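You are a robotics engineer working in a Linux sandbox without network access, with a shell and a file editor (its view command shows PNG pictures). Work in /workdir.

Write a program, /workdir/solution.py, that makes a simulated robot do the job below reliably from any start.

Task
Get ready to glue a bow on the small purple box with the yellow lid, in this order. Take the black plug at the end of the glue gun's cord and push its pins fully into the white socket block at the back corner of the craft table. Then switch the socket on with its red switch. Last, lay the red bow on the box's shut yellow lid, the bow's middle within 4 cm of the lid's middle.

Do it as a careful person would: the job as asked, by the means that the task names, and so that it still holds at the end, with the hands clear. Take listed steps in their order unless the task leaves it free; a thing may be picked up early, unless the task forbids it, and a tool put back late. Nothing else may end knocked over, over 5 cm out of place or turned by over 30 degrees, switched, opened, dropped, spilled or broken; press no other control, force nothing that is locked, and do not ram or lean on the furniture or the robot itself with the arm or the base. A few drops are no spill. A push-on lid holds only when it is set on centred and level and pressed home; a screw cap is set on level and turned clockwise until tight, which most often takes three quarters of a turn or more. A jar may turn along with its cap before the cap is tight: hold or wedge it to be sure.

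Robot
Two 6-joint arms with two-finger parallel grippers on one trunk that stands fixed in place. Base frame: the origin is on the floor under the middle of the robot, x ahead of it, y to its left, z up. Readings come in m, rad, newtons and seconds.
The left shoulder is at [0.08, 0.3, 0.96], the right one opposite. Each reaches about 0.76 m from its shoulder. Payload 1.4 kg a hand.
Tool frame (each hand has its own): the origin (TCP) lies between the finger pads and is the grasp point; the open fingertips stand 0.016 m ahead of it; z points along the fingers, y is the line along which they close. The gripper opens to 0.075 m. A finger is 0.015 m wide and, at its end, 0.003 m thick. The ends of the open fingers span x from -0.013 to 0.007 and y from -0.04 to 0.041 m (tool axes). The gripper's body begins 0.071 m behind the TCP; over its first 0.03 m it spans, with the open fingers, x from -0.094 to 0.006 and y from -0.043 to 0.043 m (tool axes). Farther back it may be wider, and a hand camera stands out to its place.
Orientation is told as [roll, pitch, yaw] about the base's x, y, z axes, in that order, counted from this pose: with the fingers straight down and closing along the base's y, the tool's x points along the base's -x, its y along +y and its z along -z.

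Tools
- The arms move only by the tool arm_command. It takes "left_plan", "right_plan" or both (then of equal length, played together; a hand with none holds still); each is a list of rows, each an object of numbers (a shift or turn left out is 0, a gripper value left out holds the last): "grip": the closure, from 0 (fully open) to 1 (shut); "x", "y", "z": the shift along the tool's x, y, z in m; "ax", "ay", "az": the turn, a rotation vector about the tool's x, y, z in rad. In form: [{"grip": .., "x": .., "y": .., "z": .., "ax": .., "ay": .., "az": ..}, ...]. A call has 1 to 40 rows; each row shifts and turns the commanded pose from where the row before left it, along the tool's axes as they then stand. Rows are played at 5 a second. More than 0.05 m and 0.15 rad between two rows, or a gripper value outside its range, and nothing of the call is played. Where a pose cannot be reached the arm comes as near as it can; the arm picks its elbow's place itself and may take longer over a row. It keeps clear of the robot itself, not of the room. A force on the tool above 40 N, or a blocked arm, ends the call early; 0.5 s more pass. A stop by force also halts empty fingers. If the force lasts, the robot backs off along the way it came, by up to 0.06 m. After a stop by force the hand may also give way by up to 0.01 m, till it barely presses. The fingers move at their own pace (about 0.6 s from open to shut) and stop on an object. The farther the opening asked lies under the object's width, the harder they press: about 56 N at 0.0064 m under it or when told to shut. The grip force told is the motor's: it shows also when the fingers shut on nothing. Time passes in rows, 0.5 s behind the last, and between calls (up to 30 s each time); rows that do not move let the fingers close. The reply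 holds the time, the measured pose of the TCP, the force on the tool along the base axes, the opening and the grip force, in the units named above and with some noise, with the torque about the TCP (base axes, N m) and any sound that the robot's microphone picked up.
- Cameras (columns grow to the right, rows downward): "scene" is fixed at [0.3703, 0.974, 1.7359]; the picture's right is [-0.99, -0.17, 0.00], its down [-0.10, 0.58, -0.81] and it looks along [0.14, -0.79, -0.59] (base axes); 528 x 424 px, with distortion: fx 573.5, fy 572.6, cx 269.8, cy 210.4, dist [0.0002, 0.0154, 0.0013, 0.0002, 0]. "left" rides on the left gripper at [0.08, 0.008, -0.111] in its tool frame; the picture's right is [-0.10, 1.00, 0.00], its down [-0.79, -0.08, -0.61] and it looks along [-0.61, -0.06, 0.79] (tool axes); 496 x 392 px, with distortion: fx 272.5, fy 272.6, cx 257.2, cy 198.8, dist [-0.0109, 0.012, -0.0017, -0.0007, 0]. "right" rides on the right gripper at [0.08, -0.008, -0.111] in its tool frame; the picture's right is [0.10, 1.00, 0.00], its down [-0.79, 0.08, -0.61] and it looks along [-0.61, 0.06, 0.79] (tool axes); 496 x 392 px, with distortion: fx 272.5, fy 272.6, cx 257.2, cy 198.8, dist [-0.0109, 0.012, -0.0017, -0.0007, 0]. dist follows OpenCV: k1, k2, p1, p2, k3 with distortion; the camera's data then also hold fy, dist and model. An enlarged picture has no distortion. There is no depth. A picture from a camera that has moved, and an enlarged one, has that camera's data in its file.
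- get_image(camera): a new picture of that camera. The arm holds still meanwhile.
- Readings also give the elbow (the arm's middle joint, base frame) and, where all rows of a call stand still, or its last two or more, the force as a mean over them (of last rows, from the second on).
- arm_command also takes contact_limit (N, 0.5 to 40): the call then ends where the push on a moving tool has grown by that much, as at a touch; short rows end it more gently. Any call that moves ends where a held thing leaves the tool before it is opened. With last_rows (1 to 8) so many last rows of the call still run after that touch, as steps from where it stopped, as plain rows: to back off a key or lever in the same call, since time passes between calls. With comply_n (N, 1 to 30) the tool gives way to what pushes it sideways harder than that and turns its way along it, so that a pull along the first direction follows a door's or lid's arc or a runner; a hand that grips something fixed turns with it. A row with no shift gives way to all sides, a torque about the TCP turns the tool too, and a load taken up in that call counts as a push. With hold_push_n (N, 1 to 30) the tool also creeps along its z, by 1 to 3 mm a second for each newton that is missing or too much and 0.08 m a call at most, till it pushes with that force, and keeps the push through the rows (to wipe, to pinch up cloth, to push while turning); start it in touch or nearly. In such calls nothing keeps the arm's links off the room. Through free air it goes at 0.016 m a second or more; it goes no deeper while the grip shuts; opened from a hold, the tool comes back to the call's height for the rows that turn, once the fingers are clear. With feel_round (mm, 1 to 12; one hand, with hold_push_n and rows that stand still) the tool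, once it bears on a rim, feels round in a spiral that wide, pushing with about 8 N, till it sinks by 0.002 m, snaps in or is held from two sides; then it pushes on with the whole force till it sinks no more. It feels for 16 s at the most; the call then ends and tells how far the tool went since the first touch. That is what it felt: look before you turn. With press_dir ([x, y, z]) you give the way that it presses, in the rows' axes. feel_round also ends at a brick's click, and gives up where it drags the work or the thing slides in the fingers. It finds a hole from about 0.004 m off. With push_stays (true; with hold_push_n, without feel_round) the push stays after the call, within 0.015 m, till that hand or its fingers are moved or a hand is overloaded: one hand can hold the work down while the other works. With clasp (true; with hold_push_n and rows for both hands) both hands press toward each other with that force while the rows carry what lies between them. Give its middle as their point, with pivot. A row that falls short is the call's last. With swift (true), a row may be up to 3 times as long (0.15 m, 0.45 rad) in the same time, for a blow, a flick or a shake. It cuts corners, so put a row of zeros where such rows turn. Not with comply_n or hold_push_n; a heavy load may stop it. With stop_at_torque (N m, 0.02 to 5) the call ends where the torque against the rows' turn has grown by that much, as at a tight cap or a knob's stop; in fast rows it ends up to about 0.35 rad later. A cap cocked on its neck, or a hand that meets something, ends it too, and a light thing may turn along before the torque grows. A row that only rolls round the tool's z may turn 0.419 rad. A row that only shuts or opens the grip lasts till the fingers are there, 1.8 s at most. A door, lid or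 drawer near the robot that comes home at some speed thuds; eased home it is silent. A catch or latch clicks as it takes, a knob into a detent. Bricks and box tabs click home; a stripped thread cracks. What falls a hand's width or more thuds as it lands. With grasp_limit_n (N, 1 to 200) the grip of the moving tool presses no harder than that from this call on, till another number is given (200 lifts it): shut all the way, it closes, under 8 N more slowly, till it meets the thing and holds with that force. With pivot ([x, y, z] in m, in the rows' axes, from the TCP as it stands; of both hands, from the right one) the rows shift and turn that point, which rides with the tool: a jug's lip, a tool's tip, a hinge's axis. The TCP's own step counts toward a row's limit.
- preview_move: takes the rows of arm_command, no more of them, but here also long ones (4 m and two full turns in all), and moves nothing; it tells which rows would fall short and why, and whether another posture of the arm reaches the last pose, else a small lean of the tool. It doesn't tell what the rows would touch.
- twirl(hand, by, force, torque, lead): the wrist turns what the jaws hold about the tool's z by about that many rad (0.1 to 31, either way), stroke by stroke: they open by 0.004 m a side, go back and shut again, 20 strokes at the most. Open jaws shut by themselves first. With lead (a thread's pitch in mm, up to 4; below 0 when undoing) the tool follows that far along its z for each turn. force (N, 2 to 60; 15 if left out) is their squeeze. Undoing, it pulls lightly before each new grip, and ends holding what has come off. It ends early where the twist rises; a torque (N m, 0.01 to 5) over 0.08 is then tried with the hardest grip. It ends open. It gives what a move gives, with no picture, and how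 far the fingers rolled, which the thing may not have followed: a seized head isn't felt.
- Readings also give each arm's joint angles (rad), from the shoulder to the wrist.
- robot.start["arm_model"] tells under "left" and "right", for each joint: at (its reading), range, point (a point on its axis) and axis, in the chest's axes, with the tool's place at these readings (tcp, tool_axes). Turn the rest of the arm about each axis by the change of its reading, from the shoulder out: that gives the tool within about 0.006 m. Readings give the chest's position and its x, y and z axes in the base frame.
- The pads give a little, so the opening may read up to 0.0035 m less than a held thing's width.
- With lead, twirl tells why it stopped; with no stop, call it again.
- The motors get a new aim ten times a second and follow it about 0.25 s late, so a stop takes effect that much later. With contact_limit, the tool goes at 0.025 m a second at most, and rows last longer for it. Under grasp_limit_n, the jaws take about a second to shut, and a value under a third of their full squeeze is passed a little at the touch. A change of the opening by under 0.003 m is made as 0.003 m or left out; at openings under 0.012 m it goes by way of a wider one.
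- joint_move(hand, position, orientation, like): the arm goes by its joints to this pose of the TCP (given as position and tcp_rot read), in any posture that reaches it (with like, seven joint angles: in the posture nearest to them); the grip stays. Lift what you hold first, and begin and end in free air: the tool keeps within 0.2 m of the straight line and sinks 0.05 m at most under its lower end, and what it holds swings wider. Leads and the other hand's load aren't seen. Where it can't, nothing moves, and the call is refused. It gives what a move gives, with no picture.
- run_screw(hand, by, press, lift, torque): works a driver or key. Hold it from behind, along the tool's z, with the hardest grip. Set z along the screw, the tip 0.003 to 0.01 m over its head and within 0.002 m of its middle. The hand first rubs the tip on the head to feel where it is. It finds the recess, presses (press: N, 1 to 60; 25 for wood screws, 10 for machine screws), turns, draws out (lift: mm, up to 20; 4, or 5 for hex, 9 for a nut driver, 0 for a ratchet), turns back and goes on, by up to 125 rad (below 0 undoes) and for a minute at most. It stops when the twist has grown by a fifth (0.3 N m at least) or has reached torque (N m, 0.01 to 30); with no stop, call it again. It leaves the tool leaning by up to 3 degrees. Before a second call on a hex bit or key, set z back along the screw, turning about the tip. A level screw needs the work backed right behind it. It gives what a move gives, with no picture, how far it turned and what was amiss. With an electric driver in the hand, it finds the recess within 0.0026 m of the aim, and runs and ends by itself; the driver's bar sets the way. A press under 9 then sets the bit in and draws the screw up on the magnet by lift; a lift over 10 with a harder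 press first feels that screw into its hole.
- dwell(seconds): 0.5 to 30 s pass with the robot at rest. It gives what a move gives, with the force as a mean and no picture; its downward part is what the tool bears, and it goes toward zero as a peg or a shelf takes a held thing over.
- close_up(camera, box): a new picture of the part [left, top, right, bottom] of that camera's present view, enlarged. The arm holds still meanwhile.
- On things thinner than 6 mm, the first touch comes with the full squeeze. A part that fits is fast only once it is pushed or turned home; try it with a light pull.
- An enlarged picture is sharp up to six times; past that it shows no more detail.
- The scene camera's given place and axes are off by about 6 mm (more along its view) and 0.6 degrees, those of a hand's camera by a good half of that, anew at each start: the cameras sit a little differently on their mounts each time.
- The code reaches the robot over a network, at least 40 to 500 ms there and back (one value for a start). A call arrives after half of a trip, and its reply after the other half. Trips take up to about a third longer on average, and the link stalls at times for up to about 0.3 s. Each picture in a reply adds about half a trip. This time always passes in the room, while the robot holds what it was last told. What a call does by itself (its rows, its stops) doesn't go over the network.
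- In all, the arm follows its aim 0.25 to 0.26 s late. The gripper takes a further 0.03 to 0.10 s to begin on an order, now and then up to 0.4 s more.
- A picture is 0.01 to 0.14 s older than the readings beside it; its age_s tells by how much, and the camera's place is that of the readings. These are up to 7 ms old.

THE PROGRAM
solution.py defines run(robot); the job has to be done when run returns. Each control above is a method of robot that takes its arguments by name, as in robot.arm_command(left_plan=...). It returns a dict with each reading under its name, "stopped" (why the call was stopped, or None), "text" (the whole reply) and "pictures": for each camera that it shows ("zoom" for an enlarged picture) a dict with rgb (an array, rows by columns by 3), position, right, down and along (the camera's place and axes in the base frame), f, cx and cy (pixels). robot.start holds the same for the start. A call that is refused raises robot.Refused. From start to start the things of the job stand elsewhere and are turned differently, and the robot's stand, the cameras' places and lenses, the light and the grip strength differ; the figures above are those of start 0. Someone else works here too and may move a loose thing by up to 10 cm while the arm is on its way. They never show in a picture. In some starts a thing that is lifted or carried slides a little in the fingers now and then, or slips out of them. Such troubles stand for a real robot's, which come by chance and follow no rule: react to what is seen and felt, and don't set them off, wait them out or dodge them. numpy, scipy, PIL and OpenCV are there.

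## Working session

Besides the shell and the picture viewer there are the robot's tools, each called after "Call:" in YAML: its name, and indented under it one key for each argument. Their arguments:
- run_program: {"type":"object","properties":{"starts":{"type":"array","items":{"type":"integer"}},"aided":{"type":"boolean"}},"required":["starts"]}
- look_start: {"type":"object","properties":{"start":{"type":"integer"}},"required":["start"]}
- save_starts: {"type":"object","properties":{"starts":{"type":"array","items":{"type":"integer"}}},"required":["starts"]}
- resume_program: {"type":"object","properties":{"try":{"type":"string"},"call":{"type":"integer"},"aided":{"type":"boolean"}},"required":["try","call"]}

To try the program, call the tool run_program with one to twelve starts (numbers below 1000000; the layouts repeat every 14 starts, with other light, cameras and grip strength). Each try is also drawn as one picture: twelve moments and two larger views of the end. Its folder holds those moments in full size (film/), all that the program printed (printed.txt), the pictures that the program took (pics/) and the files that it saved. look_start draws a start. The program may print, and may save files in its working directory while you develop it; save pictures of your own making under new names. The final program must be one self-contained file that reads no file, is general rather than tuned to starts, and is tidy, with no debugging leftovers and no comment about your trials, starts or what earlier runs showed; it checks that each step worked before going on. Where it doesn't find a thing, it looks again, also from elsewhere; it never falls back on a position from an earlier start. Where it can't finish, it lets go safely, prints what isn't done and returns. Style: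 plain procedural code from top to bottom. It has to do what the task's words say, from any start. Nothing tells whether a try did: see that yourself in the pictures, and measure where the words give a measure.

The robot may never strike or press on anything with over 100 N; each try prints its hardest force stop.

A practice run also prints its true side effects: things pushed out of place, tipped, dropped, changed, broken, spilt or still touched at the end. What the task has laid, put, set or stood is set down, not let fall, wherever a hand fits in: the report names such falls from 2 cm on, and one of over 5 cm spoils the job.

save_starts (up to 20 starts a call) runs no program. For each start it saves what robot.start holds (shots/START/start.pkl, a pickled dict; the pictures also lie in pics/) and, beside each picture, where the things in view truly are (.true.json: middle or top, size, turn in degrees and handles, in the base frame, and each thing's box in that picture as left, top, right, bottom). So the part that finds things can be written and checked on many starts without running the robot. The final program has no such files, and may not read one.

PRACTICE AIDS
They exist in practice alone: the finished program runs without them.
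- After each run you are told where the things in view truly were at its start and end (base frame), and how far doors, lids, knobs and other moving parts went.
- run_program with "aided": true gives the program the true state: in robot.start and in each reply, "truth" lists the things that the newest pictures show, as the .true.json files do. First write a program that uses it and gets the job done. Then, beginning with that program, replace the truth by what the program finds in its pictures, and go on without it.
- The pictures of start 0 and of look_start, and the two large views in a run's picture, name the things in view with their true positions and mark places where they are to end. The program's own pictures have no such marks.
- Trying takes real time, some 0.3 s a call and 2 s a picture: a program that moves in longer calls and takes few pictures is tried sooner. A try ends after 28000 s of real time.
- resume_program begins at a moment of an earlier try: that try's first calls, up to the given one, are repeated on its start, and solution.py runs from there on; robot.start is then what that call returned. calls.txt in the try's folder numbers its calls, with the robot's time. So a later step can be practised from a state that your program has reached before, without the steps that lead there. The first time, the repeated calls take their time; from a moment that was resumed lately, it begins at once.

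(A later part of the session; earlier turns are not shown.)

```bash
cd /workdir; d=$(ls -d runs/* | tail -1); grep -v ' ring ' $d/printed.txt | head -50
```

```text
   text: ['taken']
#13 socket [0.684 0.347 0.802] -3.663 [-1.8 2.3 -2.1] [0.000 0.000 -0.008] [0.68, 0.35, 0.791] -90.0 0 [0.78, 0.802]
   text: ['taken']
#15 see_plug 0.899 0.930 [0.572 0.029 0.834] -10.300 0.821 [0.576, 0.032, 0.841] -101.0 1 [0.82, 0.863]
#19 see_plug 0.842 0.910 [0.579 0.022 0.853] -13.562 1.894 [0.576, 0.032, 0.841] -101.0 1 [0.82, 0.863]
#19 choice -13.562 42
#24 grasp 0.070 0.910 [19.6 1.4 -69.9] [0.255 0.195 0.335] [0.575 0.021 0.854] [0.576, 0.032, 0.841] -101.0 1 [0.82, 0.863]
#26 grasp 0.035 0.910 [14.6 2.7 -25.1] [-0.396 -0.418 -0.248] [0.576 0.024 0.855] [0.576, 0.032, 0.841] -101.0 1 [0.82, 0.863]
#28 grasp 0.000 0.730 [-0.3 1.3 1.9] [-0.340 -0.825 0.281] [0.576 0.026 0.855] [0.576, 0.032, 0.841] -101.0 1 [0.82, 0.863]
#29 gap 0.035 56.100
#33 held 0.770 [2.4 1.6 7.1] [-0.044 -0.559 0.046] -138.000
#33 tips [-0.5 -3.5 51.9] [0.001 0.751 -0.518] true [-2 -3 52.5] yaw -91 tilt 1 lag [-4.3 2.0 5.7 -10.2 -10.5 -5.7]
#35 held 0.780 [2.6 1.6 6.9] [-0.068 -0.017 0.076] -138.559
#35 tips [-2.0 -1.6 16.2] [0.203 1.056 -0.404] true [-4 -2 17.5] yaw -91 tilt 1 lag [-6.6 -8.0 22.2 -23.7 -4.9 -3.2]
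#37 held 0.780 [2.4 1.6 7.1] [0.090 -0.329 0.152] -138.577
#37 tips [-2.8 -1.5 5.2] [0.053 0.765 -0.133] true [-5 -1 6.5] yaw -91 tilt 1 lag [-3.7 -24.1 19.4 -25.4 -1.1 0.8]
#39 held 0.750 [2.5 1.6 7.1] [0.081 -0.049 0.094] -138.906
#39 tips [-2.3 -0.2 5.7] [0.003 0.581 -0.335] true [-5 0 6.5] yaw -90 tilt 1 lag [-3.4 -20.7 13.9 -22.6 -1.3 0.2]
#41 held 0.790 [2.5 1.6 7.0] [0.081 0.238 0.064] -138.955
#41 tips [-1.3 -0.0 6.5] [0.058 0.512 -0.422] true [-4 0 7.5] yaw -90 tilt 1 lag [-3.9 -14.9 14.8 -23.5 -2.8 -1.4]
#43 held 0.770 [2.6 1.6 6.8] [0.026 0.153 0.026] -138.717
#43 tips [0.2 0.3 6.9] [-0.034 0.229 -0.404] true [-2 0 8.5] yaw -90 tilt 1 lag [-3.3 -11.2 16.0 -20.0 -2.3 -0.2]
#45 held 0.800 [2.5 1.6 7.1] [0.063 -0.292 0.136] -138.564
#45 tips [-1.5 0.2 0.0] [-0.079 0.311 -0.226] true [-4 0 1.5] yaw -90 tilt 1 lag [-3.0 -10.6 2.7 -9.7 -2.0 -1.1]
#47 held 0.810 [2.5 1.6 7.1] [0.050 -0.044 0.075] -138.856
#47 tips [-1.4 0.3 -1.3] [-0.046 0.259 -0.305] true [-4 0 0.5] yaw -90 tilt 1 lag [-2.2 -9.0 2.1 -8.7 -1.4 -0.6]
#49 held 0.780 [2.5 1.6 7.1] [0.000 0.000 0.000] -138.900
#49 tips [-1.0 0.4 -1.3] [-0.162 0.117 -0.386] true [-4 1 0.5] yaw -90 tilt 1 lag [-1.7 -6.3 4.8 -13.2 -1.0 -0.3]
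#51 held 0.760 [2.5 1.6 7.1] [-0.000 0.000 0.000] -138.900
#51 tips [-1.1 0.5 -1.2] [-0.092 0.181 -0.404] true [-4 1 0.5] yaw -90 tilt 1 lag [-1.4 -2.7 7.1 -18.1 -0.9 -0.1]
#53 held 0.810 [2.5 1.6 7.1] [0.000 0.000 0.000] -138.900
#53 tips [-0.032 0.610 -1.150] [-0.128 -0.106 -0.228] true [-3 1 0.5] yaw -90 tilt 1 lag [-1.4 1.0 7.4 -17.1 -0.6 -0.6]
#55 held 0.790 [2.5 1.6 7.1] [-0.000 0.000 0.000] -138.900
#55 tips [1.6 0.8 -0.3] [-0.053 -0.522 -0.262] true [-2 1 1.5] yaw -90 tilt 0 lag [-0.4 4.8 8.3 -13.6 0.1 0.8]
#57 held 0.790 [2.5 1.6 7.1] [0.000 0.000 -0.000] -138.900
#57 tips [1.5 0.7 -1.9] [-0.023 -0.523 -0.179] true [-2 1 -0.5] yaw -90 tilt 0 lag [-0.5 7.0 6.3 -11.7 0.1 0.6]
#59 held 0.800 [2.5 1.6 7.1] [-0.000 0.000 0.000] -138.900
#59 tips [2.6 0.7 -2.6] [-0.065 -0.792 -0.309] true [-1 1 -1.5] yaw -90 tilt 0 lag [0.1 10.2 6.4 -12.1 1.3 1.5]
#61 held 0.790 [2.5 1.6 7.1] [-0.000 -0.000 -0.000] -138.900
#61 tips [3.7 0.4 -3.4] [-0.304 -1.018 -0.397] true [0 1 -1.5] yaw -90 tilt 0 lag [-0.7 11.5 7.5 -8.4 1.9 1.1]
#63 held 0.800 [2.5 1.6 7.1] [-0.000 -0.000 0.000] -138.900
#63 tips [3.8 0.0 -4.9] [-0.238 -1.151 -0.510] true [0 0 -3.5] yaw -90 tilt 0 lag [-0.7 15.4 3.5 -6.5 3.9 1.0]
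#65 held 0.750 [2.5 1.6 7.1] [0.000 -0.000 -0.000] -138.900
#65 tips [4.0 -0.2 -7.8] [-0.3 -1.2 -0.6] true [0 0 -6.5] yaw -90 tilt 1 lag [0.1 -3.8 -1.7 5.5 -0.7 -2.7]
#65 pressed 6 [0.6785, 0.3491, 0.8452] 
#67 held 0.670 [2.5 1.6 7.1] [-0.000 0.000 -0.000] -138.900
#67 tips [4.2 -0.2 -13.9] [-0.4 -1.2 -0.4] true [0 0 -12.5] yaw -90 tilt 1 lag [-0.5 -6.0 -12.3 17.3 -1.6 -2.4]
#67 pressed 12 [0.678, 0.3489, 0.8393] 
#69 held 0.630 [2.5 1.6 7.1] [-0.000 0.000 0.000] -138.900
#69 tips [4.6 0.1 -15.5] [-0.4 -1.4 -0.3] true [0 0 -13.5] yaw -90 tilt 1 lag [1.1 -1.1 -7.7 12.8 -0.3 -1.0]
```

```bash
cd /workdir && ls && wc -l src/*.py && cat src/00_head.py src/10_arms.py
```

```text
an1.py
an2.py
an3.py
an4.py
body.py
build.py
ctl.py
devlib.py
devlib2.py
devsol.py
feas.py
kin.py
model.py
mont.py
pics
runs
shots
solution.py
src
start0
tab.py
   66 src/00_head.py
  193 src/10_arms.py
  150 src/20_pics.py
  119 src/30_socket.py
  120 src/40_plug.py
  159 src/50_plugin.py
   13 src/90_run.py
   64 src/dev.py
  884 total
"""Plug in the glue gun, switch the socket on, and lay the red bow on the yellow lid.

The left hand does the plug and the switch, the right hand the bow. The readings
of a hand are some degrees and millimetres off, so every fine step is steered by
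the hand's own camera, against things of known shape.
"""
import cv2
import numpy as np
from scipy.ndimage import map_coordinates
from scipy.optimize import least_squares
from scipy.spatial.transform import Rotation

# Furniture and things (m).
CHEST_Z, TABLE_Z, FACE_Z, LID_Z = 0.82, 0.76, 0.802, 0.951
RING_RADIUS, HOLE_RADIUS, PIN_OFFSET = 0.02475, 0.003, 0.0095
ROCKER_AT = np.array([0, -0.068, 0])            # from the socket's middle; +x is its ON end
PLUG_HALF, PLUG_ROUND = np.array([0.02, 0.018, 0.012]), 0.006
PIN_TIPS = np.array([0, 0, -0.031])             # plug axes: the cord leaves along -x, the pins point along -z
PIN_RADIUS = 0.0024
LID_HALF = np.array([0.1, 0.07])

# The arms.
JOINTS = [0, 1, 3, 4, 5, 6]
STIFFNESS = np.array([80.0, 80, 80, 10, 10, 10])            # N m per rad that a joint lags its aim
FRICTION = np.array([3.0, 17, 11, 9, 5, 5]) / 1000          # lag at which a joint begins to move (rad)
FINGERS_DOWN = np.diag([-1.0, 1, -1])
FULL_OPENING = 0.075
UP = np.array([0.0, 0, 1])

state = {}      # the robot, its latest readings and the cameras' data
arms = {}       # for each hand: its model, its aim, and the correction of its readings


class GiveUp(Exception):
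    """A step could not be done."""


def unit(v):
    return v / np.linalg.norm(v, axis=-1, keepdims=True)


def turn(vector):
    return Rotation.from_rotvec(vector).as_matrix()


def turn_vector(matrix):
    return Rotation.from_matrix(matrix).as_rotvec()


def about_z(degrees):
    return turn([0, 0, np.radians(degrees)])


def about_y(degrees):
    return turn([0, np.radians(degrees), 0])


def heading(v):
    return np.degrees(np.arctan2(v[1], v[0]))


def leaning(azimuth, lean):
    """Tool axes with the fingers leaning from straight down toward an azimuth (degrees)."""
    return about_z(azimuth) @ about_y(-lean) @ FINGERS_DOWN


# ---------------------------------------------------------------- arms

def call(name, **arguments):
    reply = getattr(state['robot'], name)(**arguments)
    state.update(reply)
    return reply


def set_up(robot):
    state.update(robot.start, robot=robot, cameras=robot.start['pictures'])
    chest = np.array(robot.start['chest position'])
    for hand in ('left', 'right'):
        model = robot.start['arm_model'][hand]
        limits = np.array(model['range'])[JOINTS] + [0.04, -0.04]
        limits[2, 0] = 0.45                     # the elbow stays bent
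        p, R = read_pose(hand)
        t, axes = camera_pose(robot.start['pictures'][hand])
        arms[hand] = dict(at=np.array(model['at'])[JOINTS], limits=limits,
                          points=np.array(model['point'])[JOINTS] + chest,
                          axes=unit(np.array(model['axis'])[JOINTS]),
                          tcp=np.array(model['tcp']) + chest,
                          tool=Rotation.from_matrix(np.array(model['tool_axes']).T).as_matrix(),
                          lens=R.T @ (t - p), lens_axes=axes @ R,
                          turn=np.eye(3), shift=np.zeros(3), aim_known=False)
        arms[hand]['aim'] = joints(hand)


def read_pose(hand):
    R = Rotation.from_euler('xyz', state[hand + '_tcp_rot']).as_matrix() @ FINGERS_DOWN
    return np.array(state[hand + '_position']), R


def pose(hand):
    """The tool's pose, with what the camera has shown of the readings' error put right."""
    p, R = read_pose(hand)
    return p + arms[hand]['shift'], arms[hand]['turn'] @ R


def forward(hand, q):
    """The pose read at these joint angles, and its Jacobian."""
    arm = arms[hand]
    R, t, points, axes = np.eye(3), np.zeros(3), [], []
    for point, axis, step in zip(arm['points'], arm['axes'], turn(arm['axes'] * (q - arm['at'])[:, None])):
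        points.append(R @ point + t)
        axes.append(R @ axis)
        t, R = R @ (point - step @ point) + t, R @ step
    p = R @ arm['tcp'] + t
    return p, R @ arm['tool'], np.vstack([np.cross(axes, p - np.array(points)).T, np.transpose(axes)])


def inverse(hand, p, R, q):
    """Joint angles, from q on, that come nearest to reading this pose, and whether they get there."""
    low, high = arms[hand]['limits'].T
    for _ in range(40):
        here, axes, J = forward(hand, q)
        error = np.r_[p - here, turn_vector(R @ axes.T)]
        if np.linalg.norm(error) < 1e-5:
            return q, True
        J[3:], error[3:] = 0.2 * J[3:], 0.2 * error[3:]
        step = np.linalg.solve(J.T @ J + 1e-5 * np.eye(6), J.T @ error)
        J[:, ((q <= low) & (step < 0)) | ((q >= high) & (step > 0))] = 0
        step = np.linalg.solve(J.T @ J + 1e-5 * np.eye(6), J.T @ error)
        q = np.clip(q + step / max(1, np.abs(step).max() / 0.3), low, high)
        if np.abs(step).max() < 1e-5:
            break
    return q, False


def joints(hand):
    """The joint angles now, finer than their own readings."""
    q = np.array(state[hand + '_joint angles'])[JOINTS]
    p, R = read_pose(hand)
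    here, axes, J = forward(hand, q)
    return q + np.linalg.solve(J.T @ J + 1e-5 * np.eye(6), J.T @ np.r_[p - here, turn_vector(R @ axes.T)])


def solve(hand, p, R, q):
    return inverse(hand, p - arms[hand]['shift'], arms[hand]['turn'].T @ R, q)


def room(hand, p, R):
    """How far the joints are from their limits at this pose (rad); negative out of reach."""
    q, reached = solve(hand, p, R, np.array([0, 0.7, 1.4, 0.6, 1.57, 0]))
    low, high = arms[hand]['limits'].T
    return np.minimum(q - low, high - q).min() if reached else -1.0


def send(hand, aims, **options):
    """Play a list of joint aims, a row each or more. Returns why it stopped, or None."""
    arm, rows = arms[hand], []
    p, R, _ = forward(hand, arm['aim'])
    for start, end in zip([arm['aim']] + aims, aims):
        there, axes, _ = forward(hand, end)
        count = int(max(np.linalg.norm(there - p) / 0.044, np.linalg.norm(turn_vector(R.T @ axes)) / 0.13)) + 1
        for i in range(1, count + 1):
            there, axes, _ = forward(hand, start + (end - start) * i / count)
            values = np.r_[R.T @ (there - p), turn_vector(R.T @ axes)]
            rows.append(dict(zip(('x', 'y', 'z', 'ax', 'ay', 'az'), values.tolist())))
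            p, R = there, axes
    for first in range(0, len(rows), 40):
        stopped = call('arm_command', **{hand + '_plan': rows[first:first + 40]}, **options)['stopped']
        if stopped:
            trace('stop', hand, stopped)  #D
            arm.update(aim=joints(hand), aim_known=False)
            return stopped
    arm['aim'] = aims[-1]
    return None


def renew_aim(hand):
    """Rows are relative, so after a stop the aim is set anew by one absolute move (in free air)."""
    arm = arms[hand]
    if not arm['aim_known']:
        p, R, _ = forward(hand, arm['aim'])
        try:
            call('joint_move', hand=hand, position=p.tolist(),
                 orientation=Rotation.from_matrix(R @ FINGERS_DOWN).as_euler('xyz').tolist())
            arm['aim_known'] = not state['stopped']
        except state['robot'].Refused as refusal:
            print('the aim was not renewed:', refusal)


def travel(hand, p, R, pace=0.03, **options):
    """Go straight to a pose, leading each joint by its friction. Returns why it stopped, or None."""
    here, axes = pose(hand)
    swing = turn_vector(R @ axes.T)
    count = int(max(np.linalg.norm(p - here), 0.3 * np.linalg.norm(swing)) / pace) + 1
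    q = joints(hand)
    lead, aims = np.clip(arms[hand]['aim'] - q, -FRICTION, FRICTION), []
    for s in np.arange(1, count + 1) / count:
        last, q = q, solve(hand, here + s * (p - here), turn(s * swing) @ axes, q)[0]
        lead = np.clip(lead + q - last, -FRICTION, FRICTION)
        aims.append(q + lead)
    return send(hand, aims + aims[-1:], **options)


def nudge(hand, shift, swing=(0, 0, 0)):
    """Move the aim a little, with no more joint travel than is needed."""
    arm = arms[hand]
    weights = 1 / np.array([0.001] * 3 + [0.008] * 3)
    J = forward(hand, joints(hand))[2] * weights[:, None]
    step = np.linalg.solve(J.T @ J + np.eye(6) / 0.03 ** 2, J.T @ (np.r_[shift, swing] * weights))
    return send(hand, [arm['aim'] + step] * 2)


def settle(hand, p, R, within=0.003):
    """Work the tool up to a pose near by."""
    for _ in range(4):
        here, axes = pose(hand)
        if np.linalg.norm(p - here) < within:
            break
        nudge(hand, 0.8 * (p - here), 0.8 * turn_vector(R @ axes.T))


def press(hand, newtons, rows):
    """Press straight down for a moment and let up again.

    The joints are soft, the wrist most of all, so each is aimed past its place
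    by just the torque that it has to bear; else the tool would skate forward.
    """
    q = joints(hand)
    load = -forward(hand, q)[2][2] * newtons / STIFFNESS
    ramp = np.r_[np.arange(1, rows + 1) / rows, 1, 1, 0.6, 0.3, 0, 0]
    return send(hand, [q + s * load for s in ramp])


def grip(hand, opening, **options):
    call('arm_command', **{hand + '_plan': [{'grip': 1 - opening / FULL_OPENING}]}, **options)
    if state['stopped']:
        arms[hand].update(aim=joints(hand), aim_known=False)
    return state[hand + '_finger_gap']


def rise(hand, z):
    p, R = pose(hand)
    return travel(hand, np.r_[p[:2], z], R) if p[2] < z - 0.01 else None


def cross_over(hand, p, R, z):
    """Go to a pose by way of a height that is clear of the things between."""
    stopped = rise(hand, z) or travel(hand, np.r_[p[:2], max(z, p[2])], R)
    if not stopped:
        renew_aim(hand)
    return stopped or (travel(hand, p, R) if p[2] < z - 0.002 else None)


def park(hand):
    side = 1 if hand == 'left' else -1
    p, R = pose(hand)
    travel(hand, np.r_[p[:2], max(p[2], min(p[2] + 0.06, 1.0))], R)
    cross_over(hand, np.array([0.33, 0.36 * side, 1.07]), leaning(0, 25), 1.0)
```

```bash
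cd /workdir && cat src/20_pics.py src/30_socket.py
```

```text
# ---------------------------------------------------------------- pictures

def camera_pose(picture):
    """A camera's place, and its right, down and along axes as rows."""
    axes = np.array([picture['right'], picture['down'], picture['along']], float)
    return np.array(picture['position'], float), Rotation.from_matrix(axes).as_matrix()


def make_view(picture, camera):
    """A picture without distortion, with its camera's corrected pose (and the tool's, for a hand)."""
    rgb, f, c = picture['rgb'], picture['f'], np.array([picture['cx'], picture['cy']])
    if picture.get('dist') is not None:
        given = np.array([[f, 0, c[0]], [0, picture['fy'], c[1]], [0, 0, 1]])
        plain = np.array([[f, 0, c[0]], [0, f, c[1]], [0, 0, 1]])
        maps = cv2.initUndistortRectifyMap(given, np.array(picture['dist'], float), None, plain,
                                           rgb.shape[1::-1], cv2.CV_32FC1)
        rgb = cv2.remap(rgb, *maps, cv2.INTER_LINEAR, borderMode=cv2.BORDER_REPLICATE)
    t, R = camera_pose(picture)
    if camera in arms:
        arm = arms[camera]
        lens = R.T @ arm['lens_axes'] @ arm['lens']
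        t, R = t - lens + arm['shift'] + arm['turn'] @ lens, R @ arm['turn'].T
    return dict(rgb=cv2.GaussianBlur(rgb.astype(np.float32), (0, 0), 0.7), R=R, t=t, f=f, c=c, camera=camera)


def tool_of(view):
    arm = arms[view['camera']]
    R = view['R'].T @ arm['lens_axes']
    return view['t'] - R @ arm['lens'], R


def moved(view, x):
    """The view with its camera turned by x[:3] and shifted by x[3:6]."""
    return dict(view, R=view['R'] @ turn(x[:3]).T, t=view['t'] + x[3:6])


def correct_readings(view, better):
    """Take over a better pose of a hand's camera as the correction of that hand's readings."""
    arm = arms[view['camera']]
    arm['turn'] = better['R'].T @ view['R'] @ arm['turn']
    arm['shift'] = arm['shift'] + tool_of(better)[0] - tool_of(view)[0]


def project(view, points):
    d = (points - view['t']) @ view['R'].T
    return view['c'] + view['f'] * d[..., :2] / np.maximum(d[..., 2:], 1e-3)


def on_level(view, pixels, z):
    """Where the rays through these pixels meet a level plane."""
    rays = np.concatenate([(pixels - view['c']) / view['f'], np.ones(pixels.shape[:-1] + (1,))], -1) @ view['R']
    return view['t'] + rays * (z - view['t'][2]) / np.minimum(rays[..., 2:], -1e-3)


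def sample(image, pixels):
    if image.ndim == 3:
        return np.stack([sample(image[..., k], pixels) for k in range(3)], -1)
    return map_coordinates(image, [pixels[..., 1], pixels[..., 0]], order=1, mode='nearest')


def in_picture(view, pixels):
    return np.all((pixels > 2) & (pixels < np.array(view['rgb'].shape[1::-1]) - 3), axis=-1)


def whole_view(camera):
    return make_view(call('get_image', camera=camera)['pictures'][camera], camera)


def close_view(camera, point, radius):
    """An enlarged picture of what lies within a radius of a point."""
    lens = make_view(dict(state['cameras'][camera], dist=None), camera)
    if camera in arms:
        p, R = pose(camera)
        lens.update(t=p + R @ arms[camera]['lens'], R=arms[camera]['lens_axes'] @ R.T)
    size = np.array(lens['rgb'].shape[1::-1])
    depth = max((point - lens['t']) @ lens['R'][2], 0.01)
    half = size * np.clip(radius * lens['f'] / depth / size[1], 1 / 12, 0.49)
    middle = np.clip(project(lens, point), half, size - half)
    box = [int(v) for v in np.r_[middle - half, middle + half]]
    return make_view(call('close_up', camera=camera, box=box)['pictures']['zoom'], camera)


def look_pose(hand, point, distance, leans=(10, 15, 20, 25, 30, 35, 40, 45, 50), swing=0):
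    """A tool pose from which the hand's camera sees a point clear of the fingers, as steeply as can be reached."""
    arm = arms[hand]
    azimuth = heading(point - arm['points'][0]) + swing
    sight = arm['lens'] + distance * unit(np.array([0, -0.33, 1])) @ arm['lens_axes']
    for lean in leans:
        R = leaning(azimuth, lean)
        if room(hand, point - R @ sight, R) > 0.05:
            break
    return point - R @ sight, R


def colour_mask(view, name):
    r, g, b = np.moveaxis(view['rgb'] / white_of(view), -1, 0)
    if name == 'red':
        return (r > 1.9 * g) & (r > 1.7 * b) & (g < 1.45 * b) & (r > 0.22)
    if name == 'yellow':
        return (g > 2 * b) & (g > 0.68 * r) & (r > 0.95 * g) & (r > 0.22)
    return np.maximum(np.maximum(r, g), b) < 0.42


def white_of(view):
    """The colour of the room's white surfaces in this picture."""
    pixels = view['rgb'][::4, ::4].reshape(-1, 3)
    pale = pixels[(pixels.min(1) > 0.65 * pixels.max(1)) & (pixels.min(1) > 70)]
    return np.median(pale, 0) if len(pale) > 100 else np.full(3, 140.0)


def blobs(view, mask, z, area, cell=0.002, join=0.0, thin=0.0):
    """The patches of a mask as they lie on a level plane, within area = (x0, x1, y0, y1).

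    Gaps narrower than join are closed, and parts narrower than thin are left out.
    """
    x, y = np.meshgrid(np.arange(*area[:2], cell), np.arange(*area[2:], cell), indexing='ij')
    grid = np.stack([x, y, np.full_like(x, z)], -1)
    pixels = project(view, grid)
    plan = ((sample(mask.astype(np.float32), pixels) > 0.5) & in_picture(view, pixels)).astype(np.uint8)
    for operation, width in ((cv2.MORPH_CLOSE, join), (cv2.MORPH_OPEN, thin)):
        if width:
            disc = cv2.getStructuringElement(cv2.MORPH_ELLIPSE, (int(width / cell) | 1,) * 2)
            plan = cv2.morphologyEx(plan, operation, disc)
    count, labels, stats, _ = cv2.connectedComponentsWithStats(plan)
    found = []
    for i in range(1, count):
        if stats[i, cv2.CC_STAT_AREA] >= 8:
            points = grid[labels == i]
            spread, directions = np.linalg.eigh(np.cov(points[:, :2].T))
            width, length = np.sqrt(12 * np.maximum(spread, 0))
            found.append(dict(at=points.mean(0), area=len(points) * cell ** 2, length=length, width=width,
                              heading=heading(directions[:, 1]), points=points))
    return found


def around(point, radius):
    return point[0] - radius, point[0] + radius, point[1] - radius, point[1] + radius


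def search(hand, spots, recognise, what):
    """Look with the scene camera, then with the hand's from several places, till a thing is recognised."""
    for spot in [None] + spots + [None]:
        if spot is not None:
            cross_over(hand, *look_pose(hand, np.array(spot), 0.36, leans=(15, 25, 35, 45)), 1.0)
        found = recognise(whole_view('scene' if spot is None else hand))
        if found is not None:
            return found
    raise GiveUp(what + ' was not found')


# ---------------------------------------------------------------- the socket
# A socket is a dict: 'at' is the middle of its face, 'axes' has x toward ON and y along the holes.

def see_holes(view, near, radius):
    """The socket, known by two dark holes in line with the red rocker; None if they don't show."""
    grey = view['rgb'].mean(2)
    ground = cv2.medianBlur(grey.astype(np.uint8), 31)
    area = around(near, radius)
    holes = [b['at'] for b in blobs(view, grey < 0.65 * ground, FACE_Z, area, 0.0005)
             if b['width'] > 0.003 and b['length'] < 0.011]
    rockers = [b['at'] for b in blobs(view, colour_mask(view, 'red'), FACE_Z + 0.007, area) if b['area'] > 2e-4]
    for one in holes:
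        for other in holes:
            span, middle = one - other, (one + other) / 2
            rocker = middle + span * ROCKER_AT[1] / (2 * PIN_OFFSET)
            if 0.015 < np.linalg.norm(span) < 0.025 and any(np.linalg.norm(r - rocker) < 0.02 for r in rockers):
                return dict(at=middle, axes=about_z(heading(span) - 90), holes=np.array([one, other]))
    return None


def recognise_socket(view):
    for blob in blobs(view, colour_mask(view, 'red'), FACE_Z + 0.007, (0.3, 0.85, 0.05, 0.7)):
        if 1.5e-4 < blob['area'] < 2.5e-3:
            socket = see_holes(close_view(view['camera'], blob['at'], 0.11), blob['at'], 0.13)
            if socket is not None:
                return socket
    return None


def fit_socket(view, socket, x, slack):
    """The view with its camera moved (from x on) so that the ring and the holes fall on their pictures.

    slack is how far the camera may be turned from its reading (rad). None if the ring doesn't show.
    """
    grey, white = view['rgb'].mean(2), white_of(view).mean()
    angles = np.radians(np.r_[np.arange(0, 360, 4), np.arange(0, 720, 24)])
    is_ring = np.arange(len(angles)) < 90
    outward = np.c_[np.cos(angles), np.sin(angles), 0 * angles]
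    side = np.where(is_ring, 0, np.where(angles < 6.28, 1, -1))
    centres = socket['at'] + side[:, None] * PIN_OFFSET * socket['axes'][:, 1]
    radii = np.where(is_ring, RING_RADIUS, HOLE_RADIUS)
    index = np.arange(len(angles))

    for reach in (0.008, 0.003, 0.0012, 0.0007):
        steps = np.linspace(-1, 1, 81) * np.where(is_ring, reach, min(reach, 0.0015))[:, None]

        def pixels_at(offset):
            return project(moved(view, x), centres[:, None] + outward[:, None] * (radii[:, None] + steps + offset)[..., None])

        pixels = pixels_at(0)
        inner, outer = sample(grey, pixels_at(-0.0012)), sample(grey, pixels_at(0.0012))
        line = np.minimum(inner, outer) - sample(grey, pixels) - np.abs(inner - outer) / 2
        rim = sample(grey, pixels_at(0.0003)) - sample(grey, pixels_at(-0.0003))
        strength = np.where(is_ring[:, None], line * (inner > 0.5 * white), rim * (inner < 0.6 * outer) * (reach < 0.004))
        best = strength.argmax(1)
        seen = pixels[index, best]
        good = (strength[index, best] > 0.035 * white) & in_picture(view, seen)
        if (good & is_ring).sum() < 25:
            return None

        def misfit(x):
            trial = moved(view, x)
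            edge = centres + unit(on_level(trial, seen, FACE_Z) - centres) * radii[:, None]
            along = unit(project(trial, edge + 0.01 * np.cross(UP, edge - centres)) - project(trial, edge))
            off = project(trial, edge) - seen
            return (off[:, 0] * along[:, 1] - off[:, 1] * along[:, 0])[good]

        x = robust_fit(misfit, x, [slack] * 3 + [0.02] * 3, max(0.4, 400 * reach))
    error = np.abs(misfit(x))[is_ring[good]]
    trace('ring', (error < 0.7).sum(), good[90:].sum(), np.degrees(x[:3]), x[3:] * 1000)  #D
    return moved(view, x) if (error < 0.7).sum() >= 28 else None


def robust_fit(misfit, x, slack, scale):
    """Least squares that makes light of misfits over scale (px); x is held near zero within slack."""
    def residuals(x):
        error = misfit(x) / scale
        return np.r_[np.sign(error) * np.sqrt(np.log1p(error ** 2)) * 0.6, x / slack]
    return least_squares(residuals, x, x_scale=slack, max_nfev=25).x


def sight_socket(socket, fresh=False):
    """Look at the socket with the left hand and correct its readings by it. Returns the view, or None.

    With fresh, the socket's place is taken anew from the picture too.
    """
    view = close_view('left', socket['at'] + socket['axes'] @ ROCKER_AT / 3, 0.09)
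    seen = see_holes(view, socket['at'], 0.14)
    if seen is None:
        return None
    if fresh:
        socket.update(at=seen['at'], axes=seen['axes'])
    holes = socket['at'] + np.outer([PIN_OFFSET, -PIN_OFFSET], socket['axes'][:, 1])
    pixels = project(view, seen['holes'])
    x = least_squares(lambda x: np.r_[(project(moved(view, x), holes) - pixels).ravel(), x[:3] / 0.05, x[3:] / 0.02],
                      np.zeros(6)).x
    better = fit_socket(view, socket, x, 0.08)
    if better is None:
        return None
    correct_readings(view, better)
    if fresh:
        drift = arms['left']['shift'] * [1, 1, 0]
        socket['at'], better['t'] = socket['at'] - drift, better['t'] - drift
        arms['left']['shift'] -= drift
    socket['correction'] = {key: arms['left'][key].copy() for key in ('turn', 'shift')}
    return better


def find_socket():
    socket = search('left', [(0.62, 0.35, FACE_Z), (0.55, 0.25, FACE_Z), (0.6, 0.48, FACE_Z)],
                    recognise_socket, 'the socket')
    for distance, swing in ((0.22, 0), (0.26, 15), (0.2, -15), (0.3, 0)):
        cross_over('left', *look_pose('left', socket['at'], distance, (30, 35, 40, 45, 50), swing), 0.97)
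        if sight_socket(socket, fresh=True) is not None:
            trace('socket', socket['at'], heading(socket['axes'][:, 0]), np.degrees(turn_vector(arms['left']['turn'])), arms['left']['shift'], truth('table socket'))  #D
            return socket
    raise GiveUp('the socket could not be measured')
```

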